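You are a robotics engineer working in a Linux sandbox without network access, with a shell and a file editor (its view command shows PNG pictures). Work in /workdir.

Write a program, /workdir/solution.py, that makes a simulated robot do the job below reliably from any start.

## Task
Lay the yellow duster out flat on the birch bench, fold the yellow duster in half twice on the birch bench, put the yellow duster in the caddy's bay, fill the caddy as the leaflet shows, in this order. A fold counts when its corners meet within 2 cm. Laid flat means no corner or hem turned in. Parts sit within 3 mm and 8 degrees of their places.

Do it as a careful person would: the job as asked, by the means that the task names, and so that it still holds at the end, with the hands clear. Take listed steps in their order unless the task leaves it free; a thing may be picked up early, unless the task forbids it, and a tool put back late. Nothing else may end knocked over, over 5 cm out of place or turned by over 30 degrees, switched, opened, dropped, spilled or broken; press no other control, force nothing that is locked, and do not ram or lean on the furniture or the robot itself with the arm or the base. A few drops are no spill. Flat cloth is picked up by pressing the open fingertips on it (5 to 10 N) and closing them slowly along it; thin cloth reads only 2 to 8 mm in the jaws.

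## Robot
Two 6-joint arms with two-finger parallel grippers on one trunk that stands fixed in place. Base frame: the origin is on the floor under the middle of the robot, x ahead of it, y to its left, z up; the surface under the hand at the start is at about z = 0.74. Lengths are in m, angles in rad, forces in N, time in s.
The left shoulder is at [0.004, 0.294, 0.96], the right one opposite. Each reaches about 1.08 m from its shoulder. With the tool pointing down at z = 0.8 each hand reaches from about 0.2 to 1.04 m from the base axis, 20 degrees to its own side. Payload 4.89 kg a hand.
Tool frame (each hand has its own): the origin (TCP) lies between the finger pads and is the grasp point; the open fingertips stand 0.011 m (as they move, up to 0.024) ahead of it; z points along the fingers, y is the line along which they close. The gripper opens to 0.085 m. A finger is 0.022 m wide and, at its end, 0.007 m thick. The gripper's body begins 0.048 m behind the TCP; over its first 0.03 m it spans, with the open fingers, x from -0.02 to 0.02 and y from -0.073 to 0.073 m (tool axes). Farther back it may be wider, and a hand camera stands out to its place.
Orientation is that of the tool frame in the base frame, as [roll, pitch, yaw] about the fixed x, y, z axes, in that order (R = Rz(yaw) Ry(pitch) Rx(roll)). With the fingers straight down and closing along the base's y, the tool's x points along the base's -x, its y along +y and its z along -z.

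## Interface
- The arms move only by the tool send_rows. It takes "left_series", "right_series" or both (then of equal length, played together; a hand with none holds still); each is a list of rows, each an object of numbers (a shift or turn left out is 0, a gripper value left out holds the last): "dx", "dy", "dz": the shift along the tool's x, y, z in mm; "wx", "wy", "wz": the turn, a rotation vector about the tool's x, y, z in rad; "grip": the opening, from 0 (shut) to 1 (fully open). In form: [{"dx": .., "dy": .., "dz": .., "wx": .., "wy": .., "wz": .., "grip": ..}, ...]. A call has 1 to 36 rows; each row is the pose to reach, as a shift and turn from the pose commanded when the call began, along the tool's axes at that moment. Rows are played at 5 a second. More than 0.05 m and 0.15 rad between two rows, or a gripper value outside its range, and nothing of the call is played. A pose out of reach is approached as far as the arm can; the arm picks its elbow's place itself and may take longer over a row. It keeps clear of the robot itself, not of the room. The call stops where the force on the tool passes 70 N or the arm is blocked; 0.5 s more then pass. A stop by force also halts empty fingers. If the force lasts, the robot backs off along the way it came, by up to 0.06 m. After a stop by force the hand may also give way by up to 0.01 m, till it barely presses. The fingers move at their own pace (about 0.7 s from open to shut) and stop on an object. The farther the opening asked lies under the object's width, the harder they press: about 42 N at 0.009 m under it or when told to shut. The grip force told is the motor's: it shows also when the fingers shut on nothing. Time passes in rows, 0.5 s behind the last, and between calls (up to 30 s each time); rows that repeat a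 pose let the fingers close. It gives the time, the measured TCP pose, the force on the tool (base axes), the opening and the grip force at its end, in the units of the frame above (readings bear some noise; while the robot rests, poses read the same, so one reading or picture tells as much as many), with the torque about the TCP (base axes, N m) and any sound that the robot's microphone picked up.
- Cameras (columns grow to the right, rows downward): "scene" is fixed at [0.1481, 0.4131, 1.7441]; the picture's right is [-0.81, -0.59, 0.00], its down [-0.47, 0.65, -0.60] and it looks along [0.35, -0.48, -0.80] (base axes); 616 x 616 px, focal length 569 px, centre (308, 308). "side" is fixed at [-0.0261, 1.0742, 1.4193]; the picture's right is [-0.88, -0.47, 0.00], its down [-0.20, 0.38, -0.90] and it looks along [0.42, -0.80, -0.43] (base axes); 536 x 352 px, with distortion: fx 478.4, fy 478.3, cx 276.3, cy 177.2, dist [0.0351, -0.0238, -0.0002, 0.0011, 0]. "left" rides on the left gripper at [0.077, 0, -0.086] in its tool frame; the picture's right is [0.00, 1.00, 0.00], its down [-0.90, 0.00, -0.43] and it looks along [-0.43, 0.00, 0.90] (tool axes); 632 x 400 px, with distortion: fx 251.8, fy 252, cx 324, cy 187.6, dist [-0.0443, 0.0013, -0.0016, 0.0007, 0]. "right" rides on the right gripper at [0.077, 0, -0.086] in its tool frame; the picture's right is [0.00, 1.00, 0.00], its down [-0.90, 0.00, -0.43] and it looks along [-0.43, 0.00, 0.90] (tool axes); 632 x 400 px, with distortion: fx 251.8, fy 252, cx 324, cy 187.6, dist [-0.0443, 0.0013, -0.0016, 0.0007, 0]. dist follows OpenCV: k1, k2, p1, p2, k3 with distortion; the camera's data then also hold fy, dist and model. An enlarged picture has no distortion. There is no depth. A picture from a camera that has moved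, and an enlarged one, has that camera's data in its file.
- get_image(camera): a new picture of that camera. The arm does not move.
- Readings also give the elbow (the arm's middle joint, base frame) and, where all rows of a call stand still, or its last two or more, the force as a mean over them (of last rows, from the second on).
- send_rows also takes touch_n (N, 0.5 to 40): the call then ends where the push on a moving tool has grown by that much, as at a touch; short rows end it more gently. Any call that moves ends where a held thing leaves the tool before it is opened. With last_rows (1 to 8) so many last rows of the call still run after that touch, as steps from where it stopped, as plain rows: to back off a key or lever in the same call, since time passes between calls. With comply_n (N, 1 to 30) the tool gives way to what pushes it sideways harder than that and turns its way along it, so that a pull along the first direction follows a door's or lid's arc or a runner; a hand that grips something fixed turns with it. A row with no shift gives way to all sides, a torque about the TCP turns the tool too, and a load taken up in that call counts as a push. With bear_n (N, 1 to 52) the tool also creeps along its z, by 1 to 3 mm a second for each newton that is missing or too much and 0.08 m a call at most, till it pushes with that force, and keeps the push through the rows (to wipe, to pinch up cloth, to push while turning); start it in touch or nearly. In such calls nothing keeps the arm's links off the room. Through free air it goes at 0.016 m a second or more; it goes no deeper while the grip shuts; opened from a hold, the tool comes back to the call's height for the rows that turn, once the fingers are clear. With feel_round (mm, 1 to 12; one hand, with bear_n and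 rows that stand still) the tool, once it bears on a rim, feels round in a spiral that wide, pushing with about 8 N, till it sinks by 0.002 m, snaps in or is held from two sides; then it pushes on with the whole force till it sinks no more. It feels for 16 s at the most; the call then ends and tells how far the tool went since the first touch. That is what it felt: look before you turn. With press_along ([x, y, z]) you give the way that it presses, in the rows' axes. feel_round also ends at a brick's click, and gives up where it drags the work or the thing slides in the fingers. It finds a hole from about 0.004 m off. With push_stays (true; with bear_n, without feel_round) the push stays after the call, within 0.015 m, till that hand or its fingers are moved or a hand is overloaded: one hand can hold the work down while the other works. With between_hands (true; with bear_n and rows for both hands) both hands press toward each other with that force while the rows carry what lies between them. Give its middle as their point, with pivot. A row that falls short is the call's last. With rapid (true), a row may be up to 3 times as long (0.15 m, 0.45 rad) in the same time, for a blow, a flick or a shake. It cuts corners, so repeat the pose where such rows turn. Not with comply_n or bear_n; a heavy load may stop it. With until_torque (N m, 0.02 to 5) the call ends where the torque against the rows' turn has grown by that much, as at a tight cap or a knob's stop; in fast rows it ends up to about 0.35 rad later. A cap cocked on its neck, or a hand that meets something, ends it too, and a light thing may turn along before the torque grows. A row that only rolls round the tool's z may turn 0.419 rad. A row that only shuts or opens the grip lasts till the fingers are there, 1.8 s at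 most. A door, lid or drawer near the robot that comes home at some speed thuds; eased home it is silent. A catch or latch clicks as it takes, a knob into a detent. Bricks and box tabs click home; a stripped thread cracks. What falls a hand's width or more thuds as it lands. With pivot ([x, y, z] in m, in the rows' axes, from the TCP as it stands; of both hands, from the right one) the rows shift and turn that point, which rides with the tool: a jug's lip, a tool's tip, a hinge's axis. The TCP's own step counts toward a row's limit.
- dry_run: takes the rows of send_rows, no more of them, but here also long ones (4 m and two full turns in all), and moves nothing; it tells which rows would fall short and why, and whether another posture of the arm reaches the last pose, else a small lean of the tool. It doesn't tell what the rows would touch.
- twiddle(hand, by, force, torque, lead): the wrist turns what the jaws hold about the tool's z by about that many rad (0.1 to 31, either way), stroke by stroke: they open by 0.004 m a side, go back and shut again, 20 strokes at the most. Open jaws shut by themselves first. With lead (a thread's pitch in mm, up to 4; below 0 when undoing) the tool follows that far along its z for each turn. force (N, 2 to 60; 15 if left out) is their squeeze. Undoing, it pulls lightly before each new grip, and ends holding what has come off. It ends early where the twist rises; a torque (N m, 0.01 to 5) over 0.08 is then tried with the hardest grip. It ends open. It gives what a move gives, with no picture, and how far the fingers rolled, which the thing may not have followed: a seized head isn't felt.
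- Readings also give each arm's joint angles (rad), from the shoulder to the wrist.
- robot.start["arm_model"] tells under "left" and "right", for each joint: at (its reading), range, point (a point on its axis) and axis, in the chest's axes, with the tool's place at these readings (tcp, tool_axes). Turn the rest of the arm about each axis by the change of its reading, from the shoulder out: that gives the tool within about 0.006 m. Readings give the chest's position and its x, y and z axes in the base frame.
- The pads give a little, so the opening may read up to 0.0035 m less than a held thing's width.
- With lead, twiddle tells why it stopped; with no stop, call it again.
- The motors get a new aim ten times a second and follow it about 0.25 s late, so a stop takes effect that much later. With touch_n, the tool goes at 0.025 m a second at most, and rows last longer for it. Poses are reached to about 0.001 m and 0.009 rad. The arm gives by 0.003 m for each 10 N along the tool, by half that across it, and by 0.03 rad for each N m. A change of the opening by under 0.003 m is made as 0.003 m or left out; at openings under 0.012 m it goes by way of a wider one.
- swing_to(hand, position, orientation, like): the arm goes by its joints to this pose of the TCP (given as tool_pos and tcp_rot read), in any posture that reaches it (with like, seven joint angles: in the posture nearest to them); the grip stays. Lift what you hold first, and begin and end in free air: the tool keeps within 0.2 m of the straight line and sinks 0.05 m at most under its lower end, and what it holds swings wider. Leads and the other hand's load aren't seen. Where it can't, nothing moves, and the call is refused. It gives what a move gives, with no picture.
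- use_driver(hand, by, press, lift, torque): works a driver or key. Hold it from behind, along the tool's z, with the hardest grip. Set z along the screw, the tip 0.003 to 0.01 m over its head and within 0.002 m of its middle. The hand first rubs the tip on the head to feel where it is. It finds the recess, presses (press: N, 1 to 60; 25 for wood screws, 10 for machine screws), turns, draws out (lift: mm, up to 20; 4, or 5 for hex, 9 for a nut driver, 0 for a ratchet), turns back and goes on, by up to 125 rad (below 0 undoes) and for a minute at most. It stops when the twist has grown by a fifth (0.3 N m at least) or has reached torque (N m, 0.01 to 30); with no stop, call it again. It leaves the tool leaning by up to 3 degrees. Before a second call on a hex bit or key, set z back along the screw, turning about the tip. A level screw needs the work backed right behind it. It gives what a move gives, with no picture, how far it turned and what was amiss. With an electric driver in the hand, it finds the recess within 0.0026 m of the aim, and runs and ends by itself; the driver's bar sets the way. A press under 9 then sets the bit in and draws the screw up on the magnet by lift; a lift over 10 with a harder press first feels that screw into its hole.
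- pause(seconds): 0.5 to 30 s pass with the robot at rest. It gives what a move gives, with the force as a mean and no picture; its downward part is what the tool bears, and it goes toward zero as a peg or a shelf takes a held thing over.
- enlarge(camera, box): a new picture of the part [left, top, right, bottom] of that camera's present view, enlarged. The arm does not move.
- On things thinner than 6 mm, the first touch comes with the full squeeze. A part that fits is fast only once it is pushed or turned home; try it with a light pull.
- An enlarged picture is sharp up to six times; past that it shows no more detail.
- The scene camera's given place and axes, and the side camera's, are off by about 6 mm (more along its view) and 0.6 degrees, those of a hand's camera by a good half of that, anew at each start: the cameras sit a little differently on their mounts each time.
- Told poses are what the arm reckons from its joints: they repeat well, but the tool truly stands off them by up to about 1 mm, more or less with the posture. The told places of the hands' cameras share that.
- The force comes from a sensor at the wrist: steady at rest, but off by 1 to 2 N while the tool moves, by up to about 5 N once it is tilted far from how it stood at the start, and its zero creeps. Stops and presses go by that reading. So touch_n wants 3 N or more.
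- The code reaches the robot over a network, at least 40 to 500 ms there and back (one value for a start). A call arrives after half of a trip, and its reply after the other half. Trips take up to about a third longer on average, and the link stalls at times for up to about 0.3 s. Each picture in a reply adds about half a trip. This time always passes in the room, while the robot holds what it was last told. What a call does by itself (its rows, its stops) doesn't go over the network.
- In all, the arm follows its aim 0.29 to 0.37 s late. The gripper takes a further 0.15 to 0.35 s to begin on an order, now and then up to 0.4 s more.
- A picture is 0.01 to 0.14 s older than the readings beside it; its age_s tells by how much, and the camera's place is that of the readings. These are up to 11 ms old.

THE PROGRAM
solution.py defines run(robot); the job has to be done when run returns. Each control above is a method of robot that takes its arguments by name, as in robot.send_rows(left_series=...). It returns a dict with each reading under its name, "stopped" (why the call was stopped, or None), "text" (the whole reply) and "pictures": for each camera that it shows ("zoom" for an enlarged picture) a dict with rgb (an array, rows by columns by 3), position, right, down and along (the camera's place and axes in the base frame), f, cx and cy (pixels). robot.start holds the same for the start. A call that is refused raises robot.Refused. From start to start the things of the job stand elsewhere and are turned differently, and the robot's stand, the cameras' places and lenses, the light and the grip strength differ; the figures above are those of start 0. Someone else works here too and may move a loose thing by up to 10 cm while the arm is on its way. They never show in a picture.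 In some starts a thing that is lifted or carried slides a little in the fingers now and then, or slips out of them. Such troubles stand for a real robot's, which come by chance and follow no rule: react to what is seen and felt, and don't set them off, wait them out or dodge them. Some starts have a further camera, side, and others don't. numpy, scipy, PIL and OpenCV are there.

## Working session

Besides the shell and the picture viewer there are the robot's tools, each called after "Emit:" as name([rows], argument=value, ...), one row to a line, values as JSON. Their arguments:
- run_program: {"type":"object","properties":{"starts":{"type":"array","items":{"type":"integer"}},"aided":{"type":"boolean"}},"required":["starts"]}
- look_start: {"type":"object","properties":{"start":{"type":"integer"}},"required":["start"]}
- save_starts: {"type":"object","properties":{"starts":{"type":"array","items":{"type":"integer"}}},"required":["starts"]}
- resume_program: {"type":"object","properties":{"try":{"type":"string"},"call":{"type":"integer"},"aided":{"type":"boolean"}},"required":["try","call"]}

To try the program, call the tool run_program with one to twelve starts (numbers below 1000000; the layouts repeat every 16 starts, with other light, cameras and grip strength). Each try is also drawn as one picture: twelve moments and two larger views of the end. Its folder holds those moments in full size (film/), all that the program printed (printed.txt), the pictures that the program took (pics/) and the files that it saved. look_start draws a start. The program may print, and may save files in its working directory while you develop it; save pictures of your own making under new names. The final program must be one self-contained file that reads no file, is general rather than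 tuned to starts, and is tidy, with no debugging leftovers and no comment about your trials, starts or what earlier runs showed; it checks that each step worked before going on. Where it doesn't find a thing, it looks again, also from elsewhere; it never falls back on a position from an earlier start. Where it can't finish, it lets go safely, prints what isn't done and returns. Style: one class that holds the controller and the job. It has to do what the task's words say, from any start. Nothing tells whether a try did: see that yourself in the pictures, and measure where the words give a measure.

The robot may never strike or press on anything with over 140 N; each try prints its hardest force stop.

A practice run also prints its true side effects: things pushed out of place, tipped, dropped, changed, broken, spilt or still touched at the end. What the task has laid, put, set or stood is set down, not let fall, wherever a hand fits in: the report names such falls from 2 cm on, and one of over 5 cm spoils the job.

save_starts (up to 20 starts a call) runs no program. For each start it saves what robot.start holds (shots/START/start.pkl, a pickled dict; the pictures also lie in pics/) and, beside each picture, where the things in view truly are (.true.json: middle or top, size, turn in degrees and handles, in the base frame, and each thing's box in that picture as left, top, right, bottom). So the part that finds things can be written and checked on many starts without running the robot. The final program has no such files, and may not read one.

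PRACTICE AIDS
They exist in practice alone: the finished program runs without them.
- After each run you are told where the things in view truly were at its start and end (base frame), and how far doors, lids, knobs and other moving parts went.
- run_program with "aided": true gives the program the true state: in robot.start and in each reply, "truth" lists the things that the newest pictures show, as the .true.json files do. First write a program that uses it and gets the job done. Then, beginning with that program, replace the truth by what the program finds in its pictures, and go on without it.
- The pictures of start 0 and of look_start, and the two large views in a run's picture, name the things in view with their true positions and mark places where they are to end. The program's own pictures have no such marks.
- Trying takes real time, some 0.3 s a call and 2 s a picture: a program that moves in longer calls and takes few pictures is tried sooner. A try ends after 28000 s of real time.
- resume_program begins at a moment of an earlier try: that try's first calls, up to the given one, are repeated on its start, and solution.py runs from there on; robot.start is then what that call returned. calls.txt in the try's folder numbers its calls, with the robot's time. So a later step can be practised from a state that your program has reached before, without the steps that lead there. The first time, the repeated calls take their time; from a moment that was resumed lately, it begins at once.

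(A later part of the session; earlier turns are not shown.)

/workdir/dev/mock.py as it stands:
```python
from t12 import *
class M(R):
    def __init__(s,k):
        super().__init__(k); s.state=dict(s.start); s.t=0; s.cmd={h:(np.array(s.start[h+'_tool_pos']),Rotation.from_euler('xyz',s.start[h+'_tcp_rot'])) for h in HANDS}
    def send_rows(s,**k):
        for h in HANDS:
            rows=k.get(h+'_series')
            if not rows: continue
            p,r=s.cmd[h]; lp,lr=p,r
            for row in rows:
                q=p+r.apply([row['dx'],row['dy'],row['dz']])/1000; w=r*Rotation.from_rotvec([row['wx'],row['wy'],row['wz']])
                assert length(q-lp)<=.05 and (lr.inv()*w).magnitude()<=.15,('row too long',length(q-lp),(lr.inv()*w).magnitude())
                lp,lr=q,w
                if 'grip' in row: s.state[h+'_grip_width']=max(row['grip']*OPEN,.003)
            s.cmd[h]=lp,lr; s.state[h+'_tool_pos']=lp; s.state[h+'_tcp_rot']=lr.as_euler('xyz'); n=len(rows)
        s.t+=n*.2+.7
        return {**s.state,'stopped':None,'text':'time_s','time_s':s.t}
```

```bash
cd /workdir/dev; cat src/00_head.py src/10_geom.py src/35_duster.py src/50_ctl.py
```

```text
"""Lay out and fold a duster, put it in a caddy, and fill the caddy with bottles, jars and brushes.

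A hand's pose is the vector [x, y, z, yaw, lean x, lean y]: the tool points down, is turned by
yaw about the vertical (at 0 its camera is on the robot's side) and then leans so that the
fingers point along the horizontal vector 'lean', by that vector's length in rad.
"""
import functools
import itertools
import re
from types import SimpleNamespace

import cv2
import numpy as np
from scipy import ndimage, optimize, spatial
from scipy.spatial.transform import Rotation

BENCH = 0.74                       # height of the bench top
BENCH_SIZE = (0.81, 1.31)
FREE_END = 0.25                    # so much of its left end has nothing beside it
SHELF = (0.6, 0.55)                # its front edge, behind and above the front edge of the bench
HANDS = ("left", "right")
OPEN = 0.085
DOWN = np.diag([-1.0, 1.0, -1.0])
UP = np.array([0.0, 0.0, 1.0])


# ---------------------------------------------------------------- geometry

def unit(v):
    v = np.asarray(v, float)
    return v / np.maximum(np.linalg.norm(v, axis=-1, keepdims=True), 1e-12)


def length(v):
    return np.linalg.norm(v, axis=-1)


def wrap(angle):
    return (angle + np.pi) % (2 * np.pi) - np.pi


def heading(v):
    v = np.asarray(v)
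    return np.arctan2(v[..., 1], v[..., 0])


def way(angle):
    """The horizontal unit vector with this heading."""
    return np.stack([np.cos(angle), np.sin(angle)], -1)


def across(v):
    """A horizontal vector turned a quarter turn to the left."""
    v = np.asarray(v)
    return np.stack([-v[..., 1], v[..., 0]], -1)


def turned(v, angle):
    v = np.asarray(v, float)
    return v * np.cos(angle) + across(v) * np.sin(angle)


def at_height(xy, z):
    xy = np.asarray(xy, float)[..., :2]
    return np.concatenate([xy, np.broadcast_to(np.asarray(z, float)[..., None], xy.shape[:-1] + (1,))], -1)


def box_round(middle, half):
    """The corners of an upright box."""
    return middle + np.array(list(itertools.product((-1, 1), repeat=3))) * half


def pose_of(place, yaw=0.0, lean=(0.0, 0.0)):
    return np.array([*place, yaw, *lean], float)


def raised(pose, by, along=UP):
    return pose + np.concatenate([by * along, np.zeros(3)])


def axes_of(pose):
    """The tool's axes (as columns) at a pose, or at each of many."""
    pose = np.asarray(pose, float)
    flat = pose.reshape(-1, 6)
    swing = Rotation.from_rotvec(np.stack([flat[:, 5], -flat[:, 4], 0 * flat[:, 4]], 1))
    twist = Rotation.from_rotvec(flat[:, 3:4] * UP)
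    return ((swing * twist).as_matrix() @ DOWN).reshape(pose.shape[:-1] + (3, 3))


def backed(pose, by):
    """A pose drawn back along the fingers."""
    return raised(pose, -by, axes_of(pose)[:, 2])


def lean_along(direction):
    return unit(direction[:2]) * np.arccos(np.clip(-direction[2], -1, 1))


def pose_from(place, axes):
    lean = lean_along(axes[:, 2])
    twist = Rotation.from_rotvec([-lean[1], lean[0], 0]).as_matrix() @ axes @ DOWN
    return pose_of(place, heading(twist[:, 0]), lean)


def tip_reach(opening):
    """How far the fingertips stand ahead of the TCP at this opening."""
    return np.sqrt(0.0575 ** 2 - (opening / 2 - 0.0055) ** 2) - 0.033


def tip_pose(tip, yaw, lean, opening):
    """The pose that has the middle of the fingertips at this place."""
    pose = pose_of(tip, yaw, lean)
    pose[:3] -= tip_reach(opening) * axes_of(pose)[:, 2]
    return pose


def hand_balls(opening):
    """Balls (x, y, z, radius in the tool frame) that cover the gripper and its camera."""
    half, tip = opening / 2, tip_reach(opening)
    balls = [(0, 0, -0.092, 0.040), (0, 0, -0.125, 0.042), (0.05, 0, -0.112, 0.018), (-0.04, 0, -0.108, 0.018)]
    balls += [(0.082 + dx, dy, -0.098 + dx * 0.48, 0.019) for dx in (-0.011, 0.011) for dy in (-0.011, 0.011)]
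    for side in (-1, 1):
        balls += [(x, side * (half + 0.0037), tip - z, 0.0037)
                  for x in (-0.0075, 0, 0.0075) for z in (0.0037, 0.010, 0.017, 0.025, 0.033)]
        balls += [(x, side * (half + y), tip - z, r) for x in (-0.007, 0.007)
                  for y, z, r in ((0.006, 0.030, 0.006), (0.009, 0.039, 0.008), (0.018, 0.048, 0.009),
                                  (0.024, 0.058, 0.008))]
        balls += [(0, side * (0.045 + half * 0.35), -0.062, 0.016), (0, side * (0.012 + half / 2), -0.058, 0.02)]
    return np.array(balls)


def arm_balls(shoulder, poses):
    """Balls that cover the arm at each pose, their radii, and how far each pose is within reach.

    The arm is solved in the posture that it starts in, with the elbow up.
    """
    side = np.sign(shoulder[1])
    axes = axes_of(poses)
    along = axes[:, :, 2]
    wrist = poses[:, :3] - 0.242 * along
    span = length(wrist[:, :2] - shoulder[:2])
    pan = heading(wrist[:, :2] - shoulder[:2]) + side * np.arcsin(np.minimum(0.134 / span, 1))
    ahead = at_height(way(pan), 0.0)
    inward = -side * np.cross(UP, ahead)
    link = unit(np.cross(along, -side * inward))
    knuckle = wrist - 0.1 * link
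    out, up = np.sum((knuckle - shoulder) * ahead, 1), knuckle[:, 2] - shoulder[2]
    reach = np.hypot(out, up)
    rise = np.arctan2(up, out) + np.arccos(np.clip((0.425 ** 2 + reach ** 2 - 0.392 ** 2) / (0.85 * reach), -1, 1))
    elbow = shoulder + 0.425 * (np.cos(rise)[:, None] * ahead + np.sin(rise)[:, None] * UP)
    forearm_end = knuckle - 0.134 * inward
    roll = np.arctan2(np.sum(np.cross(link, axes[:, :, 0]) * along, 1), -np.sum(link * axes[:, :, 0], 1))
    within = np.min([0.806 - reach, reach - 0.162 + 0.65 * np.minimum(up, 0), out - 0.07, span - 0.19,
                     knuckle[:, 0] - 0.11, (2.98 - np.abs(roll)) * 0.1], 0)
    capsules = [(shoulder + 0.04 * inward, shoulder + 0.16 * inward, 0.062, 3),
                (shoulder + 0.138 * inward, elbow + 0.138 * inward, 0.052, 8),
                (elbow + 0.15 * inward, elbow + 0.02 * inward, 0.06, 3),
                (elbow + 0.007 * inward, forearm_end + 0.007 * inward, 0.041, 10),
                (forearm_end - 0.013 * inward, knuckle, 0.046, 5),
                (knuckle - 0.02 * link, wrist, 0.042, 4),
                (wrist - 0.02 * along, wrist + 0.09 * along, 0.043, 4)]
    centres = np.stack([a + (b - a) * t for a, b, _, n in capsules for t in np.linspace(0, 1, n)], 1)
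    return centres, np.array([r for _, _, r, n in capsules for _ in range(n)]), within


def box_gap(points, centre, yaw, half):
    """Distance of points from a box that is turned about the vertical."""
    offset = points - centre
    local = np.concatenate([turned(offset[..., :2], -yaw), offset[..., 2:]], -1)
    beyond = np.abs(local) - half
    return length(np.maximum(beyond, 0)) + np.minimum(beyond.max(-1), 0)


def hull_gap(points, faces):
    """Distance of points from a convex body, by the planes of its faces."""
    return (points @ faces[:, :3].T + faces[:, 3]).max(-1)


def cylinder_gap(points, foot, axis, height, radius):
    offset = points - foot
    up = offset @ axis
    beyond = np.stack([length(offset - up[..., None] * axis) - radius, np.abs(up - height / 2) - height / 2], -1)
    return length(np.maximum(beyond, 0)) + np.minimum(beyond.max(-1), 0)


# ---------------------------------------------------------------- the duster

DUSTER = 0.275                     # its side
PINCH = 0.04                       # the opening from which the fingers pinch it up
STRIDE = 0.002                     # between the points of its outline

OVERHANG = 0.03                    # how far it is slid over the bench's end, to be taken by its faces
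BITE = 0.02                        # how deep the fingers take it there
MOSTLY_OPEN = 0.75                 # from this share of its area on, it is no longer laid on its other face
ROUNDS = 30                        # how often it is handled at the most

DUSTER_STEPS = ("the duster isn't laid flat", "the duster isn't folded", "the duster isn't folded a second time", "the duster isn't in the bay")
# How it looks after each step: the range of the share of its area that shows, of its short and of its long sides,
# and how much of a corner may be missing.
LOOKS = [((0.96, 1.05), (0.26, 0.285), (0.26, 0.285), 0.0085),
         ((0.47, 0.515), (0.128, 0.145), (0.255, 0.287), 0.016),
         ((0.235, 0.275), (0.125, 0.146), (0.128, 0.15), 0.02),
         ((0.225, 0.28), (0.118, 0.149), (0.125, 0.154), 0.024)]


DEBUG = {}  # dev
def duster_cover(view, grid, floor):
    """From 0 to 1: how surely the duster covers each cell of a map of the bench in a view."""
    rgb = sample(view.rgb, project(view, at_height(grid, floor + 0.001)))
    tone = tones(cv2.GaussianBlur(rgb.astype(np.float32), (0, 0), 0.8))
    yellow = tone[..., 2] - tone[..., 1]
    wood = np.percentile(yellow[(rgb.max(-1) > 50) & (tone[..., 1] > 0.1)], 20)
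    return np.clip((yellow - wood - 0.1) / 0.4, 0, 1) * (tone[..., 1] > 0) * (rgb.max(-1) > 12)


def trace_duster(views, grid, floor):
    """The duster's outline (anticlockwise), its thickness just inside each point of that, and its map of heights."""
    step = grid[1, 0, 0] - grid[0, 0, 0]
    cover = np.mean([duster_cover(view, grid, floor) for view in views], 0)
    mask = largest_patch(ndimage.binary_opening(cover > 0.5))
    heights, agreement = height_map(views, grid, floor + np.concatenate([np.arange(-2, 12), np.arange(12, 56, 1.5)]) / 1000)
    heights = np.where(agreement > 0.15, heights - floor, 0.02)
    contours = cv2.findContours(np.uint8(mask), cv2.RETR_EXTERNAL, cv2.CHAIN_APPROX_NONE)[0]
    cells = ndimage.gaussian_filter1d(max(contours, key=len)[:, 0, ::-1] * 1.0, 1.5, axis=0, mode="wrap")
    if np.sum(across(cells) * np.roll(cells, -1, 0)) < 0:
        cells = cells[::-1]
    run = np.concatenate([[0], np.cumsum(length(np.diff(cells, axis=0)))])
    cells = np.stack([np.interp(np.arange(0, run[-1], STRIDE / step), run, column) for column in cells.T], 1)
    inward = way(corner_angles(cells, 0.012)[1])
    thickness = np.median([ndimage.map_coordinates(heights, (cells + inward * depth / step).T, order=0)
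                           for depth in (0.005, 0.008, 0.011)], 0)
    outline = grid[0, 0] + cells * step
    corners = four_corners(outline)
    tips = outline[length(outline[:, None] - corners).argmin(0)]
    sides = length(corners - np.roll(corners, 1, 0)).reshape(2, 2).T
    DEBUG.update(cells=grid[mask], heights=heights[mask])  # dev
    return SimpleNamespace(outline=outline, thickness=thickness, share=mask.sum() * (step / DUSTER) ** 2, corners=corners, tips=tips,
                           sides=sides[np.argsort(sides.sum(1))], gap=length(tips - corners).max(),
                           skew=np.subtract(*length(tips[:2] - tips[2:])))


def corner_angles(outline, span=0.022):
    """The inner angle at each point of an outline, and the heading that halves it."""
    count = round(span / STRIDE)
    ahead, behind = (heading(np.roll(outline, shift, 0) - outline) for shift in (-count, count))
    angles = (behind - ahead) % (2 * np.pi)
    return angles, ahead + angles / 2


def find_hems(duster):
    """Sides of the outline to take the duster by, the most promising first: a score and their first and last point's numbers.

    The side across from it is turned out as it is laid down, so that is where curls and folds are best found.
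    """
    outline, count = duster.outline, len(duster.outline)
    angles = corner_angles(outline)[0]
    thin = ndimage.uniform_filter1d(np.clip((0.007 - duster.thickness) / 0.004, 0, 1), 21, mode="wrap")
    curled = np.clip((duster.thickness - 0.003) / 0.005, 0, 1)
    worth = 0.04 * np.exp(-(np.maximum(angles - 1.6, 0) / 0.6) ** 2) * (1 + thin)
    ends = {*np.flatnonzero((angles == ndimage.minimum_filter1d(angles, 15, mode="wrap")) & (angles < 2.6)), *np.flatnonzero(angles < 3.3)[::12]}
    hems = []
    for first, last in itertools.permutations(ends, 2):
        span = outline[last] - outline[first]
        if 0.12 < length(span) < 1.08 * DUSTER:
            side = outline.take(np.arange(first, first + (last - first) % count), 0, mode="wrap")
            bulge = np.max((outline[first] - side) @ across(unit(span)))
            dislike = np.interp(heading(span), (-0.7, -0.3, 0.6, 1.2, 1.9, 2.5), (0.06, 0.03, 0.04, 0.18, 0.18, 0.09), period=2 * np.pi)
            if duster.share > MOSTLY_OPEN:
                depth = (outline - outline[first]) @ across(unit(span))
                dislike = 0.4 * dislike - 2.4 * np.mean(curled * (depth / DUSTER - 0.5))
            hems.append((length(span) - 1.5 * bulge - dislike + worth[first] + worth[last], first, last))
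    chosen = []
    for score, *pair in sorted(hems, reverse=True):
        if len(chosen) < 14 and all(length(outline[pair] - outline[others]).max() > 0.025 for _, *others in chosen):
            chosen.append((score, *pair))
    return chosen


def from_left(corners, width):
    """The four corners, beginning with those of the left side, and the direction in which that side looks.

    That side may hang over an edge; it is put at this width from the other one.
    """
    corners = np.roll(corners, -np.argmax((corners + np.roll(corners, -1, 0))[:, 1]), 0)
    outward = unit(corners[:2].sum(0) - corners[2:].sum(0))
    return np.vstack([corners[[3, 2]] + width * outward, corners[2:]]), outward


def four_corners(outline):
    """Where the sides of a four-sided outline meet, anticlockwise."""
    slant = np.radians(cv2.minAreaRect(np.float32(outline))[2]) + np.pi / 4
    tips = np.argmax(outline @ way(slant + np.arange(4) * np.pi / 2).T, 0)
    sides = []
    for first, last in zip(tips, np.roll(tips, -1)):
        count = max((last - first) % len(outline), 4)
        points = outline.take(np.arange(first + count // 8, first + count - count // 8), 0, mode="wrap")
        along, place = cv2.fitLine(np.float32(points * 1000), cv2.DIST_L1, 0, 0.01, 0.001).reshape(2, 2)
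        sides.append([*across(along), -across(along) @ place / 1000])
    meetings = np.cross(np.roll(sides, 1, 0), sides)
    return meetings[:, :2] / (meetings[:, 2:] + 1e-9)


class CaddyJob:
    """Controls the two arms and does the job with them."""

    def __init__(self, robot):
        self.robot = robot
        self.reading = dict(robot.start)
        chest = np.array(self.reading["chest axes"]).T
        self.shoulder = {hand: self.reading["chest position"] + chest @ robot.start["arm_model"][hand]["point"][0]
                         for hand in HANDS}
        self.aim = {hand: self.measured(hand) for hand in HANDS}
        self.aim_known = dict.fromkeys(HANDS, True)
        self.opening = dict.fromkeys(HANDS, OPEN)
        self.mount = {hand: np.zeros(6) for hand in HANDS}
        self.wood = dict.fromkeys(HANDS)
        self.corner = None          # the bench's near right corner
        self.caddy = None           # x, y and yaw
        self.board = None           # x, y and yaw
        self.duster = None          # x and y of its middle
        self.steps = 0              # how many of the duster's steps are done
        self.blocks = {}            # hulls round the things that stay where they are
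        self.parts = [SimpleNamespace(name=name, paint=paint, kind=kind, socket=socket, foot=None, axis=UP, seated=False, tried=[])
                      for name, paint, kind, socket in PARTS]
        self.load = None            # the part in the right hand, with its foot and axis in the tool frame

    # ------------------------------------------------------------ moving

    def measured(self, hand):
        axes = Rotation.from_euler("xyz", self.reading[hand + "_tcp_rot"]).as_matrix()
        return self.unwound(hand, pose_from(self.reading[hand + "_tool_pos"], axes))

    def force(self, hand):
        return np.array(self.reading[hand + "_contact_force"])

    def width(self, hand):
        return self.reading[hand + "_grip_width"]

    def tips(self, hand):
        return backed(self.aim[hand], -tip_reach(self.opening[hand]))[:3]

    def off_by(self, goals):
        return max(length(self.measured(hand)[:3] - goal[:3]) for hand, goal in goals.items())

    def pan(self, hand, wrist):
        """The heading of the arm when its wrist is over this place."""
        out = wrist[..., :2] - self.shoulder[hand][:2]
        return heading(out) + np.sign(self.shoulder[hand][1]) * np.arcsin(np.minimum(0.134 / length(out), 1))

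    def unwound(self, hand, poses):
        """The same poses, with yaw counted from the middle of the wrist's range."""
        poses = np.array(poses, float)
        pan = self.pan(hand, poses[..., :3] - 0.242 * axes_of(poses)[..., 2])
        poses[..., 3] = pan + wrap(poses[..., 3] - pan)
        return poses

    def series(self, rows):
        """Each hand's poses as the robot takes them: as steps from its present aim."""
        series = {}
        for hand, poses in rows.items():
            axes = axes_of(self.aim[hand])
            turns = Rotation.from_matrix(axes.T @ axes_of(poses)).as_rotvec()
            for last, turn in zip(turns, turns[1:]):
                turn -= 2 * np.pi * unit(turn) * (length(turn - last) > np.pi)
            steps = np.hstack([(poses[:, :3] - self.aim[hand][:3]) @ axes * 1000, turns])
            series[hand + "_series"] = [dict(zip(("dx", "dy", "dz", "wx", "wy", "wz"), step)) for step in steps.tolist()]
        return series

    def play(self, rows, grips=None, **options):
        """Send each hand through its poses, one a row; tells why the robot stopped early, if it did.

        Cloth that leaves the fingers is no reason to stop.
        """
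        first, count = 0, len(next(iter(rows.values())))
        while first < count:
            batch = {hand: np.array(poses)[first:first + 36] for hand, poses in rows.items()}
            series = self.series(batch)
            for hand, poses in batch.items():
                self.aim[hand] = poses[-1]
                for row, opening in zip(series[hand + "_series"], [] if grips is None else grips[first:]):
                    row["grip"] = float(np.clip(opening / OPEN, 0, 1))
                    self.opening[hand] = opening
            reply = self.robot.send_rows(**series, **options)
            self.reading.update(reply)
            short = re.search(r"hand out of reach.*", reply["text"])
            for hand in rows:
                cut_short = reply["stopped"] or short or "bear_n" in options
                if cut_short or not self.aim_known[hand]:
                    self.aim[hand] = self.measured(hand)
                    self.aim_known[hand] = not cut_short and length(self.force(hand)) < 3
            slip = re.search(r"row (\d+).*left the tool", reply["stopped"] or "")
            if reply["stopped"] and (self.load or not slip):
                return reply["stopped"]
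            if short and self.off_by({hand: poses[-1] for hand, poses in batch.items()}) > 0.015:
                return short[0]
            misses = np.sum([length(poses - self.aim[hand]) for hand, poses in batch.items()], 0)
            first += 1 + np.argmin(misses[:int(slip[1])]) if slip else 36
        return None

    def rows_through(self, goals, speed, starts=None):
        """Rows that lead each hand through its waypoints, all in step, easing in and out."""
        ways = {hand: np.vstack([(starts or self.aim)[hand], poses]) for hand, poses in goals.items()}
        for points in ways.values():
            points[:, 3] = np.unwrap(points[:, 3])
        legs = [np.diff(points, axis=0) for points in ways.values()]
        spans = np.max([np.maximum(length(leg[:, :3]) / speed, (np.abs(leg[:, 3]) + length(leg[:, 4:])) / 0.72)
                        for leg in legs], 0) + 1e-6
        knots = np.concatenate([[0], np.cumsum(spans)])
        count = int(np.ceil(knots[-1] * 5))
        pace = np.array([0.5] + [1.0] * (count - 1) + [0.5]) if count > 2 else np.ones(count)
        times = np.cumsum(pace) / pace.sum() * knots[-1]
        return {hand: np.stack([np.interp(times, knots, column) for column in points.T], 1)
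                for hand, points in ways.items()}

    def move(self, goals, speed=0.24, grip=None, **options):
        rows = self.rows_through(goals, speed)
        count = len(next(iter(rows.values())))
        return self.play(rows, None if grip is None else [grip] * count, **options)

    def lead(self, goals, speed):
        """A move that has to get to its end."""
        if stopped := self.move(goals, speed):
            raise RuntimeError(f"the arms were stopped: {stopped}")

    def set_grip(self, hands, openings, **options):
        """Work the fingers through these openings while the hands stand still."""
        return self.play({hand: [self.aim[hand]] * len(openings) for hand in hands}, openings, **options)

    # ------------------------------------------------------------ looking

    def look(self, hand, at=None):
        """A picture from a hand's camera; given points, an enlarged one that just shows them."""
        if at is None:
            picture = self.robot.get_image(camera=hand)["pictures"][hand]
        else:
            whole = self.camera_of(hand)
            pixels = project(whole, at)
            size = np.array(whole.rgb.shape[1::-1])
            low, high = pixels.min(0), pixels.max(0)
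            half = size / 2 * np.clip(np.max((high - low) / size), 1 / 6, 1)
            middle = np.clip((low + high) / 2, half, size - half)
            box = np.round([*(middle - half), *(middle + half)]).astype(int).tolist()
            picture = self.robot.enlarge(camera=hand, box=box)["pictures"]["zoom"]
        view = mounted(view_from(picture), self.mount[hand])
        view.wood, view.clear = self.wood[hand], clear_of_fingers(view, self.measured(hand), self.width(hand))
        return view

    def camera_of(self, hand, pose=None):
        """The hand's camera as it would stand at a pose."""
        view, start = view_from(self.robot.start["pictures"][hand]), self.robot.start
        first = Rotation.from_euler("xyz", start[hand + "_tcp_rot"]).as_matrix()
        pose = self.aim[hand] if pose is None else pose
        change = axes_of(pose) @ first.T
        view.told_eye = pose[:3] + change @ (view.told_eye - start[hand + "_tool_pos"])
        view.told_axes = view.told_axes @ change.T
        return mounted(view, self.mount[hand])

    @staticmethod
    def viewpoint(target, distance, yaw, slant=(0.0, 0.0)):
        """The pose that has the target in the clear part of the picture, seen along a slant from above."""
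        axes = axes_of(pose_of(target, yaw, slant))
        axes = axes @ Rotation.from_rotvec([0, 0.2, 0]).as_matrix()
        sight = axes_of(pose_of(target, yaw, slant))[:, 2]
        return pose_from(target - distance * sight - axes @ [0.077, 0, -0.086], axes)
```

```bash
cd /workdir/dev; cat src/55_room.py src/80_job.py src/90_run.py; cat e21.py; cat build.sh
```

```text
    # ------------------------------------------------------------ keeping clear

    def balls(self, hand, poses, opening):
        """Centres and radii of balls that cover a hand, its load and its arm at each pose, and the reserve of reach."""
        poses, own = np.atleast_2d(poses), hand_balls(opening)
        if self.load and hand == "right":
            kind = self.load.part.kind
            heights = np.arange(0.6 * kind.radius, kind.height, 0.008)[:, None]
            own = np.vstack([own, np.hstack([self.load.foot + heights * self.load.axis, 0 * heights + kind.radius])])
        centres, radii, within = arm_balls(self.shoulder[hand], poses)
        placed = poses[:, None, :3] + own[:, :3] @ axes_of(poses).transpose(0, 2, 1)
        big = own[:, 3] > 0.015
        folded = (length(np.hstack([placed[:, big], centres[:, -8:]])[:, :, None] - centres[:, None, :8])
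                  - np.concatenate([own[big, 3], radii[-8:]])[:, None] - radii[:8])
        radii = radii + ([0.015] * 34 + [0.004] * 3)           # the arm's housings have corners that the balls miss
        return np.hstack([placed, centres]), np.concatenate([own[:, 3], radii]), np.minimum(within, folded.min((1, 2)) - 0.022)

    def room_gap(self, points, but=None):
        """How far points are from the walls, the shelf and the things on the bench, but for one part."""
        x, y, z = np.moveaxis(points - at_height(self.corner, BENCH), -1, 0)
        gaps = [y, BENCH_SIZE[0] - x, np.maximum(SHELF[0] - x, SHELF[1] - z)]
        gaps += [hull_gap(points, hull.equations) for hull in self.blocks.values()]
        if self.caddy is not None:
            gaps.append(np.maximum(box_gap(points, at_height(self.caddy, BENCH), self.caddy[2], [*CADDY_HALF, CADDY_TOP - BENCH]),
                                   -box_gap(points, on_caddy(self.caddy, BAY_MIDDLE, BENCH), self.caddy[2], [*BAY_HALF, 1])))
        if self.board is not None:
            gaps.append(box_gap(points, at_height(self.board, BENCH), self.board[2], [*BOARD_HALF, BOARD_TOP - BENCH]))
            gaps.append(box_gap(points, on_caddy(self.board, HOLDER[0], BOARD_TOP), self.board[2], HOLDER[1]))
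        gaps += [cylinder_gap(points, part.foot, part.axis, part.kind.height, max(part.kind.radius, 0.009))
                 for part in self.parts if part.foot is not None and part is not but]
        return np.min(gaps, 0)

    def gaps(self, hand, poses, opening, but=None):
        """For each pose and each ball of the hand and arm, its gap to the room; below zero where out of reach."""
        centres, radii, within = self.balls(hand, poses, opening)
        gaps = self.room_gap(centres, but)
        x, y, z = np.moveaxis(centres - at_height(self.corner, BENCH), -1, 0)
        gaps = np.where(radii > 0.01, np.minimum(gaps, np.maximum(z, np.minimum(y - BENCH_SIZE[1], FREE_END - x))), gaps) - radii
        return np.where(within[:, None] > 0, gaps, within[:, None] - 0.1)

    def clearance(self, hand, poses, opening, but=None):
        return self.gaps(hand, poses, opening, but).min(1)

    def apart(self, left, right, opening, crosswise=False):
        """The gap between the two arms at pairs of poses, or at every left pose with every right one."""
        (a, a_radii, _), (b, b_radii, _) = self.balls("left", left, opening), self.balls("right", right, opening)
        in_a, in_b = ((radii > 0.007) | (np.arange(len(radii)) % 7 == 0) for radii in (a_radii, b_radii))
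        a, b, both = a[:, in_a], b[:, in_b], a_radii[in_a, None] + b_radii[in_b]

        def gaps(one, other):
            squares = np.sum(one ** 2, -1)[..., None] + np.sum(other ** 2, -1)[..., None, :]
            return (np.sqrt(np.abs(squares - 2 * one @ np.swapaxes(other, -1, -2))) - both).min((-1, -2))

        return np.array([gaps(one, b) for one in a]) if crosswise else gaps(a, b)

    def leeway(self, rows, opening, but=None):
        """For each row, the least gap to the room and between the arms; a hand without rows stands still."""
        left, right = (rows.get(hand, self.aim[hand]) for hand in HANDS)
        return np.min([self.apart(left, right, opening),
                       *(self.clearance(hand, poses, opening, but) for hand, poses in rows.items())], 0)

    def legs_to(self, goals, opening, margin=0.014):
        """The stops (up, across, down) of the lowest clear way from where the hands are to their goals."""
        ends = {hand: self.unwound(hand, [self.aim[hand], goal]) for hand, goal in goals.items()}
        lowest = min(poses[:, 2].min() for poses in ends.values())
        at_ends = self.leeway(ends, opening) - 0.002
        detours = itertools.product([0, *np.arange(lowest + 0.02, 1.0, 0.02), 1.03, 1.12], (0, -0.08, 0.08, -0.16, 0.2))
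        ways = []
        for height, aside in sorted(detours, key=lambda detour: max(detour[0], lowest) + 2 * abs(detour[1])):
            stops = {}
            for hand, (first, last) in ends.items():
                middle = raised((first + last) / 2, aside, np.array([-0.5, np.sign(self.shoulder[hand][1]), 0]))
                stops[hand] = np.array([first, middle, last, last])
                stops[hand][:3, 2] = np.maximum(stops[hand][:3, 2], height)
            rows = self.rows_through(stops, 0.06)
            run = np.cumsum(np.max([length(np.diff(poses[:, :4], axis=0, prepend=poses[:1, :4]) * (1, 1, 1, 0.05))
                                    for poses in rows.values()], 0))
            needed = np.minimum(margin, np.minimum(at_ends[0] + 0.08 * run, at_ends[1] + 0.08 * (run[-1] - run)))
            gaps = self.leeway(rows, opening)
            ways.append((np.min(gaps - needed), gaps.min(), stops))
            if ways[-1][0] >= 0:
                break
        spare, gap, stops = max(ways, key=lambda tried: tried[0])
        if spare < 0 and gap < min(0.002, *at_ends):
            raise RuntimeError("there is no clear way for the arm")
        return [{hand: poses[leg] for hand, poses in stops.items()} for leg in ([0], [1, 2], [3])]

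    def within_reach(self, ways, opening):
        """Whether the robot, too, finds that the hands can get to the beginning of these ways and go along them."""
        try:
            legs = self.legs_to({hand: raised(poses[0], 0.02) for hand, poses in ways.items()}, opening)
        except RuntimeError:
            return False
        rows = {hand: np.vstack([*(leg[hand] for leg in legs), poses]) for hand, poses in ways.items()}
        text = self.robot.dry_run(**self.series(rows))["text"]  # dev
        if "fall short" in text: self.log('DRY', text[:200])  # dev
        return "fall short" not in text  # dev
        return "fall short" not in self.robot.dry_run(**self.series(rows))["text"]

    def travel(self, goals, grip=None):
        """Bring hands to their goals through free air, by a detour where the straight way isn't clear."""
        rows, starts = {hand: [] for hand in goals}, self.aim
        for leg in self.legs_to(goals, max(map(self.width, goals)) if grip is None else grip):
            for hand, poses in self.rows_through(leg, 0.24, starts).items():
                rows[hand] += [*poses, poses[-1]]
            starts = {hand: poses[-1] for hand, poses in leg.items()}
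        stopped = self.play(rows, None if grip is None else [grip] * len(rows[hand]))
        if not stopped and self.off_by(goals) > 0.004:
            self.log('OFF', self.off_by(goals))  # dev
            self.aim.update({hand: self.measured(hand) for hand in goals})
            stopped = self.move(goals, 0.06)
        if stopped or self.off_by(goals) > 0.01:
            raise RuntimeError(f"the arm didn't get to its goal: {stopped or 'out of reach'}")

    def parked(self, hand):
        return pose_of((0.38, 0.36 * np.sign(self.shoulder[hand][1]), 1.04))

    def face(self, hand, target, distance, slant=(0.0, 0.0), yaw=0.0):
        """Bring a hand's camera before a target, as nearly from this side as there is room; the other hand gives way."""
        other = HANDS[hand == "left"]
        if length(self.aim[other][:3] - self.parked(other)[:3]) > 0.02:
            self.travel({other: self.parked(other)})
        shifts = plan_grid((-0.6, -0.6), (0.61, 0.61), 0.1).reshape(-1, 2)
        for shift in shifts[np.argsort(length(shifts))]:
            goal = {hand: self.viewpoint(target, distance, yaw, slant + shift)}
            if self.leeway(goal, OPEN).min() > 0.025:
                return self.travel(goal, OPEN if self.opening[hand] else None)
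        raise RuntimeError("the camera can't be brought into place")

    def look_round(self, hand, target, half, distance, slants):
        """Enlarged views of a box round the target, along each of these slants."""
        views = []
        for slant in slants:
            self.face(hand, target, distance, np.array(slant))
            views.append(self.look(hand, box_round(target, half)))
        return views

    # ------------------------------------------------------------ the survey

    def survey(self):
        """Look over the bench from high up, and find the things on it and the errors of the hands' cameras."""
        views = {hand: [] for hand in HANDS}
        for x, sides, slant in ((0.46, (0.5, -0.36), 0.0), (0.76, (0.42, -0.2), 0.4)):
            self.move({hand: self.viewpoint(at_height((x, y), BENCH), 0.55, 0, (slant, 0)) for hand, y in zip(HANDS, sides)})
            for hand in HANDS:
                views[hand].append(self.look(hand))
        self.move({"left": self.viewpoint(at_height((0.5, 0.06), BENCH), 0.52, 0), "right": self.parked("right")})
        views["left"].append(self.look("left"))
        for hand in HANDS:
            self.wood[hand] = wood_tone(views[hand])
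            for view in views[hand]:
                view.wood = self.wood[hand]
        self.map_room(views)
        self.find_caddy("left")
        for hand in HANDS:
            self.calibrate(hand)
        self.map_room(views)
        self.duster = self.corner + (0.22, 0.9)

    def map_room(self, views):
        views = [mounted(view, self.mount[hand]) for hand in HANDS for view in views[hand]]
        self.corner = find_corner(views)
        hulls = {"leaflet": find_leaflet(views, self.corner), "shirt": find_shirt(views, self.corner)}
        self.blocks = {name: hull for name, hull in hulls.items() if hull}

    def find_caddy(self, hand):
        """Search the bench for the caddy, beginning where it was last seen."""
        places = [self.corner + (0.22, y) for y in (0.68, 0.45, 0.9)]
        for near in places if self.caddy is None else [self.caddy[:2], *places]:
            for slant in ((0, 0), (0.2, -0.3)):
                view, = self.look_round(hand, at_height(near, CADDY_TOP), (0.22, 0.24, 0), 0.48, [slant])
                caddy, count = search_caddy(view, near - 0.26, near + 0.26)
                if count > 3.5:
                    return self.put_caddy(caddy)
        raise RuntimeError("the caddy isn't to be seen")

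    def put_caddy(self, caddy):
        """Note the caddy's pose, and with it those of the parts in it."""
        self.caddy = caddy
        for part in self.parts:
            if part.seated:
                part.foot, part.axis = on_caddy(caddy, part.socket, SOCKET_FLOOR), UP

    def sight_caddy(self, view, tolerance=0.0006):
        """The view with the numbers and pixel places of the caddy's dots in it, or None if it shows too few."""
        caddy = self.caddy
        for _ in range(2):
            numbers, pixels = sight_dots(view, caddy)
            if len(numbers) >= 3:
                caddy, _, miss = fit_caddy([(view, numbers, pixels)], caddy)
                if miss < tolerance:
                    self.put_caddy(caddy)
                    return view, numbers, pixels
            middle = on_caddy(self.caddy, DOT_PLACES.mean(0))[:2]
            caddy = search_caddy(view, middle - 0.17, middle + 0.17)[0]
        return None

    def calibrate(self, hand):
        """Find how the hand's camera sits on its mount, from views of the caddy's dots with the hand turned."""
        side = np.sign(self.shoulder[hand][1])
        for _ in range(3):
            sightings = []
            for yaw, slant in ((0, (0, 0)), (1.5, (0.2, -0.2 * side)), (-1.5, (0.2, -0.2 * side))):
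                middle = on_caddy(self.caddy, DOT_PLACES.mean(0))
                self.face(hand, middle, 0.27, np.array(slant), yaw - 0.4 * side)
                sightings.append(self.sight_caddy(self.look(hand, box_round(middle, (0.11, 0.11, 0))), 0.003))
            if all(sightings):
                caddy, mount, miss = fit_caddy(sightings, self.caddy, self.mount[hand])
                self.log('cal', hand, caddy, mount, miss, [len(s[1]) for s in sightings])  # dev
                if miss < 0.0005:
                    self.mount[hand] = mount
                    return self.put_caddy(caddy)
            self.find_caddy(hand)
        raise RuntimeError("the caddy can't be measured")

    # ------------------------------------------------------------ the whole job

    def work(self):
        """Do the steps in their order, each only after the one before it has turned out well."""
        self.survey()
        self.find_parts()
        self.log('surveyed')  # dev
        self.steps = self.do_duster()
        self.log('RESULT', self.steps)  # dev
        if self.V.get('fill', 1e9) < self.robot.t: return  # dev
        if 'fill' in self.V: self.steps = 4  # dev
        if self.steps < 4:
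            return
        for part in 2 * self.parts:
            if not part.seated:
                self.tag = part.paint  # dev
                self.seat(part)
        self.tag = 'end'  # dev
        self.check_sockets()
        self.log('end', ' | '.join(self.ptext(p) for p in self.parts))  # dev
        self.duster, self.steps = on_caddy(self.caddy, BAY_MIDDLE)[:2], 3
        self.steps += int(self.in_bay(self.see_duster().corners.mean(0)))

    def stand_clear(self):
        """Set down what the hands still hold, and take them away from the things."""
        if self.load:
            self.put_back()
        if not all(self.opening.values()):
            self.leave_cloth()
        for hand in HANDS:
            self.travel({hand: self.parked(hand)}, OPEN)

    def run(self):
        for stage in (self.work, self.stand_clear):
            try:
                stage()
            except (RuntimeError, self.robot.Refused) as trouble:
                self.log('TROUBLE stop', trouble)  # dev
                print(f"Stopped: {trouble}.")
        undone = [*DUSTER_STEPS[self.steps:], *(f"the {part.name} isn't in its socket" for part in self.parts if not part.seated)]
        self.log('RESULT', undone)  # dev
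        print(f"Not done: {'; '.join(undone)}." if undone else "The duster lies folded in the bay and the caddy is filled.")


def run(robot):
    CaddyJob(robot).run()
def run(robot):
    line=pop_variant(); j=Dev(robot); j.V=eval('dict(%s)'%line); j.log('VARIANT',line)
    try: j.run()
    except Exception as e:
        import traceback; j.log('ERR',traceback.format_exc())
#!/bin/bash
# usage: build.sh [experiment.py]
cd /workdir/dev
if [ -n "$1" ]; then cat $(ls src/[0-8]*.py) devlib.py "$@" > ../solution.py; else cat src/*.py | grep -v '  # dev$' > ../solution.py; fi
cat $(ls src/[0-8]*.py) > lib.py
python3 -m py_compile ../solution.py && echo built $(wc -l < ../solution.py) lines $(date +%T)
```

```bash
cd /workdir/dev; cat cs.py; echo ------; cat cs2.py; echo ------; cat cs3.py; echo -----; cat cs4.py
```

```text
"my own little cloth model"
import mujoco, numpy as np, time, cv2
class Cloth:
    def __init__(s,corner,n=23,c=0.017,mu=0.6,dt=0.002,extra=''):
        s.n=n; s.corner=corner; rho=.2; E=c**3*rho*9.81*12/1e-9; h=.275/(n-1); s.h=h
        pins=''.join(f'<body name="p{k}" mocap="true" pos="0 0 2"/>' for k in range(0))
        fingers=''.join(f'<body name="f{k}" mocap="true" pos="0 {k} 2"><geom type="box" size=".011 .0035 .018" friction="{mu}" solref=".005 1"/></body>' for k in range(4))
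        tiles=''.join(f'<body mocap="true"><geom type="box" size=".04 .04 .03" pos="{corner[0]+.04+.08*i} {corner[1]+1.31-.04-.08*j} .71" friction="{mu}" solref=".008 1"/></body>' for i in range(6) for j in range(11))
        xml=f'''<mujoco><option timestep="{dt}" solver="CG" iterations="40" tolerance="1e-6" integrator="implicitfast" jacobian="sparse"/><size memory="200M"/>
        <worldbody>{tiles}{fingers}{extra}
        <flexcomp name="c" type="grid" count="{n} {n} 1" spacing="{h} {h} {h}" pos="0 0 1" radius=".0008" mass="{rho*.275**2}" dim="2">
        <edge equality="true" solref=".005 1" solimp=".95 .99 .001"/><elasticity young="{E}" poisson="0" thickness="1e-3" elastic2d="bend"/>
        <contact selfcollide="auto" internal="false" friction="{mu}" solref=".005 1"/></flexcomp></worldbody></mujoco>'''
        s.m=mujoco.MjModel.from_xml_string(xml); s.d=mujoco.MjData(s.m); mujoco.mj_forward(s.m,s.d); s.x0=s.d.flexvert_xpos.copy(); s.dt=dt
        s.m.dof_damping[:]=s.m.body_mass[-1]*3; s.mass=s.m.body_mass.copy(); s.pinned={}
    @property
    def x(s): return s.x0+s.d.qpos.reshape(-1,3)
    def put(s,x): s.d.qpos[:]=(x-s.x0).ravel(); s.d.qvel[:]=0; mujoco.mj_forward(s.m,s.d)
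    def flat(s,mid,yaw):
        u=s.x0[:,:2]; R=np.array([[np.cos(yaw),-np.sin(yaw)],[np.sin(yaw),np.cos(yaw)]]); s.put(np.c_[u@R.T+mid,np.full(len(u),.7408)])
    def step(s,k=1):
        for _ in range(k): mujoco.mj_step(s.m,s.d)
if __name__=='__main__':
    for n in (19,23):
      for over in (.025,.034):
        C=Cloth((.33,-.635),n); C.flat((.33+.1375-over,0.3),0); t=time.time(); C.step(500); x=C.x
        print(n,over,time.time()-t,C.d.ncon,(x[np.argmin(C.x0[:,0]+abs(C.x0[:,1]))]-(.33,0,.74))*1000,C.d.solver_niter[0])
------
from mock import *
from cs import Cloth, mujoco
import lib
class Rec(Dev):
    "plays the planner's rows on my cloth model"
    cloth=None; rate=0.1; frames=None
    def note(s,**k): pass
    def fingers(s,pose,opening):
        A=axes_of(pose); return [(pose[:3]+A@(0,side*(opening/2+.0035+.001),tip_reach(opening)),A) for side in(-1,1)]
    def snap(s,tag=''): s.frames.append((tag,s.cloth.x.copy(),{h:p[0].copy() for h,p in s.at.items()}))
    def pin(s,hand,rows=1):
        C=s.cloth; x=C.x; P=[]
        for k,(p,A) in enumerate(s.fingers(*s.at[hand])):
            loc=(x-at_height(p,BENCH))@axes_of(pose_of(p,s.at[hand][0][3])); cand=np.flatnonzero(np.abs(loc[:,0])<.0135)
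            near=cand[np.abs(loc[cand,1])<np.abs(loc[cand,1]).min()+.004]
            for v in near: P.append((v,k,(x[v]-p)@A))
        s.pins[hand]=P; s.heavy(hand,1.)
    def heavy(s,hand,a):
        m=s.cloth.m
        for v,_,_ in s.pins[hand]: m.dof_armature[3*v:3*v+3]=a; m.dof_M0[3*v:3*v+3]=a+m.body_mass[-1]
    def unpin(s,hand): s.heavy(hand,0); s.pins[hand]=[]
    def advance(s,goal,T):
        C=s.cloth; n=round(T/C.dt); first=dict(s.at); tgt={}
        for h,(p,o) in goal.items():
            F=s.fingers(p,o); share=np.clip(o/PINCH,0,1)
            for v,k,loc in s.pins[h]: q=F[k][0]+F[k][1]@(loc*(1,share,1)-(0,(2*k-1)*.002*(1-share),0)); q[2]=max(q[2],BENCH+.0008) if q[0]>s.corner[0] else q[2]; tgt[v]=q
            s.at[h]=(p,o)
        if not tgt: return
        V=np.array(list(tgt)); a=C.x[V]; b=np.array(list(tgt.values())); Q=C.d.qpos.reshape(-1,3); W=C.d.qvel.reshape(-1,3)
        for i in range(n):
            Q[V]=a+(b-a)*i/n-C.x0[V]; W[V]=(b-a)/T; mujoco.mj_step(C.m,C.d)
    def play(s,rows,grips=None,**o):
        n=len(next(iter(rows.values())))
        if s.cloth is not None:
            for i in range(n):
                g={h:(np.array(r[i]),s.at[h][1] if grips is None else grips[i]) for h,r in rows.items()}
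                if 'bear_n' in o and i==0:
                    s.at.update(g)
                    for h in rows:
                        if not s.pins[h]: s.pin(h)
                if any(length(g[h][0]-s.at[h][0])>1e-6 or g[h][1]!=s.at[h][1] for h in g): s.advance(g,s.rate*(.4 if 'bear_n' in o else 1))
                if any(s.pins.values()) and 'bear_n' not in o and i%3==2: s.snap()
            for h in rows:
                if s.pins[h] and s.at[h][1]>.01: s.unpin(h)
        return super().play(rows,grips,**o)
    def stretch(s,plan):
        (a,b)=[[v for v,k,l in s.pins[h]] for h in HANDS]; plan.gap=length(s.cloth.x0[a][:,None]-s.cloth.x0[b]).min()+.004
        s.move(s.hands_at(plan,s.laying(plan,plan.gap)[:1]),.05); s.snap('taut')
def setup(k,cls=Rec,n=19,c=.023,mu=.6):
    j=cls(M(k)); j.log=lambda *a:0; j.true_room(); j.move({h:j.parked(h) for h in HANDS}); j.cloth=Cloth(j.corner,n,c,mu); j.frames=[]
    j.at={h:(j.aim[h],OPEN) for h in HANDS}; j.pins={h:[] for h in HANDS}; return j
def render(j,x,at,view,size=260):
    n=j.cloth.n; X=x.reshape(n,n,3); o=at_height(j.corner+(.13,j.lane(.3,.295)-j.corner[1]),BENCH)
    az,el=view; f=np.array([np.cos(az)*np.cos(el),np.sin(az)*np.cos(el),-np.sin(el)]); r=np.array([np.sin(az),-np.cos(az),0]); u=np.cross(r,f)
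    P=lambda p:np.int32(np.stack([(p-o)@r,-(p-o)@u+.07*np.cos(el)],-1)*size/.5*16+size*8)
    im=np.full((size,size,3),90,np.uint8); cv2.polylines(im,[P(at_height(j.corner+np.array([(0,.3),(0,1.31),(.8,1.31)]),BENCH))],0,(200,200,200),1,cv2.LINE_AA,4)
    Q=np.stack([X[:-1,:-1],X[1:,:-1],X[1:,1:],X[:-1,1:]],2).reshape(-1,4,3); N=unit(np.cross(Q[:,2]-Q[:,0],Q[:,3]-Q[:,1]))
    for k in np.argsort(-Q.mean(1)@f):
        sh=.45+.55*abs(N[k]@unit(-f+.6*r+.3*u)); cv2.fillConvexPoly(im,P(Q[k]),tuple(sh*np.array((40,220,255) if N[k]@f<0 else (255,140,90))),cv2.LINE_AA,4)
    cv2.polylines(im,[P(np.vstack([X[0],X[:,-1],X[-1,::-1],X[::-1,0]]))],1,(0,0,200),1,cv2.LINE_AA,4)
    return im
def lay(j,side,yaw=0.,dx=.16):
    mid=np.array([j.corner[0]+dx,j.lane(.3,.295)]); j.cloth.flat(mid,yaw); F=fake(mid,yaw,.275,.275); F.share=1; n=len(F.outline)//4
    globals_=Dev.__mro__[1].spread.__globals__; globals_['find_hems']=lambda d:[(1,side*n,(side+1)*n)]
    j.spread(F,0); j.cloth.step(150); j.snap('end')
def tucks(j):
    n=j.cloth.n; X=j.cloth.x.reshape(n,n,3); N=np.cross(X[1:,1:]-X[:-1,:-1],X[:-1,1:]-X[1:,:-1])[...,2]; return (N<0).mean()
if __name__=='__main__':
    j=setup(int(sys.argv[1])); t=time.time(); lay(j,int(sys.argv[2])); print(time.time()-t,len(j.frames),tucks(j))
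    F=j.frames; pick=np.unique(np.linspace(0,len(F)-1,14).round().astype(int))
    ims=[np.vstack([render(j,*F[k][1:],v) for v in((0,1.57),(0,.3))]) for k in pick]; show(ims,7,[F[k][0]+str(k) for k in pick])
------
from cs2 import *
from multiprocessing import Pool
def one(a):
    n,c,mu,yaw=a; j=setup(14,n=n,c=c,mu=mu); j.rate=.16; t=time.time(); mid=np.array([j.corner[0]+.16,j.lane(.3,.295)])
    flat=j.cloth.flat; j.cloth.flat=lambda m,y:flat(m,y+yaw); lay(j,0)
    F=j.frames; k=[i for i,f in enumerate(F) if f[0]=='taut'][0]
    return np.vstack([render(j,*F[i][1:],v,200) for i,v in((k,(0,.2)),(-2,(0,1.57)),(-1,(0,1.57)))]),'%d %.3f %.1f %.1f %.2f'%(*a,tucks(j))
if __name__=='__main__':
    A=[(n,c,mu,yaw) for n,c,mu in((19,.019,.6),(19,.016,.6),(19,.019,1.),(23,.019,.6)) for yaw in(0,np.pi/2)]
    R=Pool(2).map(one,A); show([r[0] for r in R],8,[r[1] for r in R]); print([r[1] for r in R])
-----
from cs2 import *
from multiprocessing import Pool
def run(j,skip=.01,turn=0.,deep=.012,twist=0.,splay=0.,lean=.4,plain=0,flip=0,slack=0.,yaw=0.,w=PINCH,high=0.,drag=0.):
    c=j.corner; mid=np.array([c[0]+.16,j.lane(.3,.295)]); j.cloth.flat(mid,yaw); S=dict(left=1,right=-1); x0=mid[0]+.1375
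    # turn>0: the ridge points inward (toward the middle of the cloth)
    dy=skip+w/2*abs(np.cos(turn))+.011*abs(np.sin(turn))*(abs(turn)>.7); dx=deep+(w/2)*abs(np.sin(turn))
    def at(x,z,gap,tw,sp,tilt,o=0): return {h:tip_pose((x,mid[1]+s*gap/2,z),s*tw,-s*sp*np.array([0,1])-(tilt,0),o) for h,s in S.items()}
    g=.275-2*dy; P=at(x0-dx,BENCH+.001,g,turn,0,0,w); j.at={h:(P[h],w) for h in HANDS}
    for h in HANDS: j.pin(h)
    near=w*abs(np.cos(turn))
    for t in np.linspace(0,1,8)[1:]: j.advance({h:(p,w*(1-t)) for h,p in at(x0-dx,BENCH+.001,g-near*t,turn,0,0,w*(1-t)).items()},.06)
    (a,b)=[[v for v,k,l in j.pins[h]] for h in HANDS]; G=length(j.cloth.x0[a][:,None]-j.cloth.x0[b]).min()+.004-slack+.02*abs(np.sin(turn))*0
    if abs(turn)>.7: G=g-near-slack
    hang=.263; D=hang+.025; e=c[0]+D; tw=turn+twist
    W=[(x0-dx,.03,g-near,turn,0,0),(x0-.1,.2,g-near,turn,0,0),(c[0]+.06,hang+.01,g-near,tw,splay,lean),(c[0]+.06,hang+.01,G,tw,splay,lean)]
    if plain: W+=[(c[0]+.06,.24,G,tw,splay,0),(c[0]+.2,.12,G,tw,splay,0),(e-.04,.022,G,tw,splay,0),(e,.006,G,tw,splay,0)]
    else: W+=[(c[0]-.045,hang+.01,G,tw,splay,lean),(c[0]-.045,.055+high,G,tw,splay,lean),(c[0]+.05,.045+high,G,tw,splay,lean/2),(e-.04,.022+high,G,tw,splay,0),(e,.006,G,tw,splay,0)]
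    last=np.array((x0-dx,.001,g-near,turn,0,0))
    for k,q in enumerate(np.array(W)):
        T=max(length((q-last)[:2])/.2,.3); n=int(T/.1)+1
        for t in np.linspace(0,1,n+1)[1:]:
            r=last+(q-last)*t; j.advance({h:(p,0) for h,p in at(r[0],BENCH+r[1],*r[2:]).items()},T/n)
        last=q
        if k in(3,5): j.advance(dict(j.at),.25)
        j.snap()
    for t in np.linspace(0,1,8)[1:]: j.advance({h:(p,w*t) for h,p in at(e,BENCH+.002,G+(near+.008)*t,turn,0,0,w*t).items()},.06)
    for h in HANDS: j.unpin(h)
    j.cloth.step(200); j.snap()
    if drag:
        n=j.cloth.n; X=j.cloth.x.reshape(n,n,3); N=np.cross(X[1:,1:]-X[:-1,:-1],X[:-1,1:]-X[1:,:-1])[...,2]
        if (N<0).any():
            s=-np.sign(X[1:,1:][N<0][:,1].mean()-mid[1]); p=pose_of((mid[0]-.02,mid[1]+s*.09,BENCH+.012),np.pi/2); j.at['left']=(p,OPEN); j.pin('left')
            for t in np.linspace(0,drag,10)[1:]: j.advance({'left':(raised(p,t,np.array([0,s,0])),OPEN)},.15)
            j.unpin('left'); j.cloth.step(100)
        j.snap()
def one(a):
    (n,c,mu,yaw),V=a; j=setup(14,n=n,c=c,mu=mu); run(j,yaw=yaw,**eval('dict(%s)'%V)); F=j.frames
    return np.vstack([render(j,*F[i][1:],v,170) for i,v in((-2,(0,1.57)),(-1,(0,1.57)))]),'%s %.2f'%(V,tucks(j))
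if __name__=='__main__':
    MODELS=[(19,.019,.6,0),(19,.016,1.,np.pi/2),(21,.017,.5,0),(17,.017,.8,0)]
    R=Pool(2).map(one,[(m,V) for V in sys.argv[1:] for m in MODELS]); show([r[0] for r in R],12,[r[1] for r in R]); print([r[1] for r in R])
```

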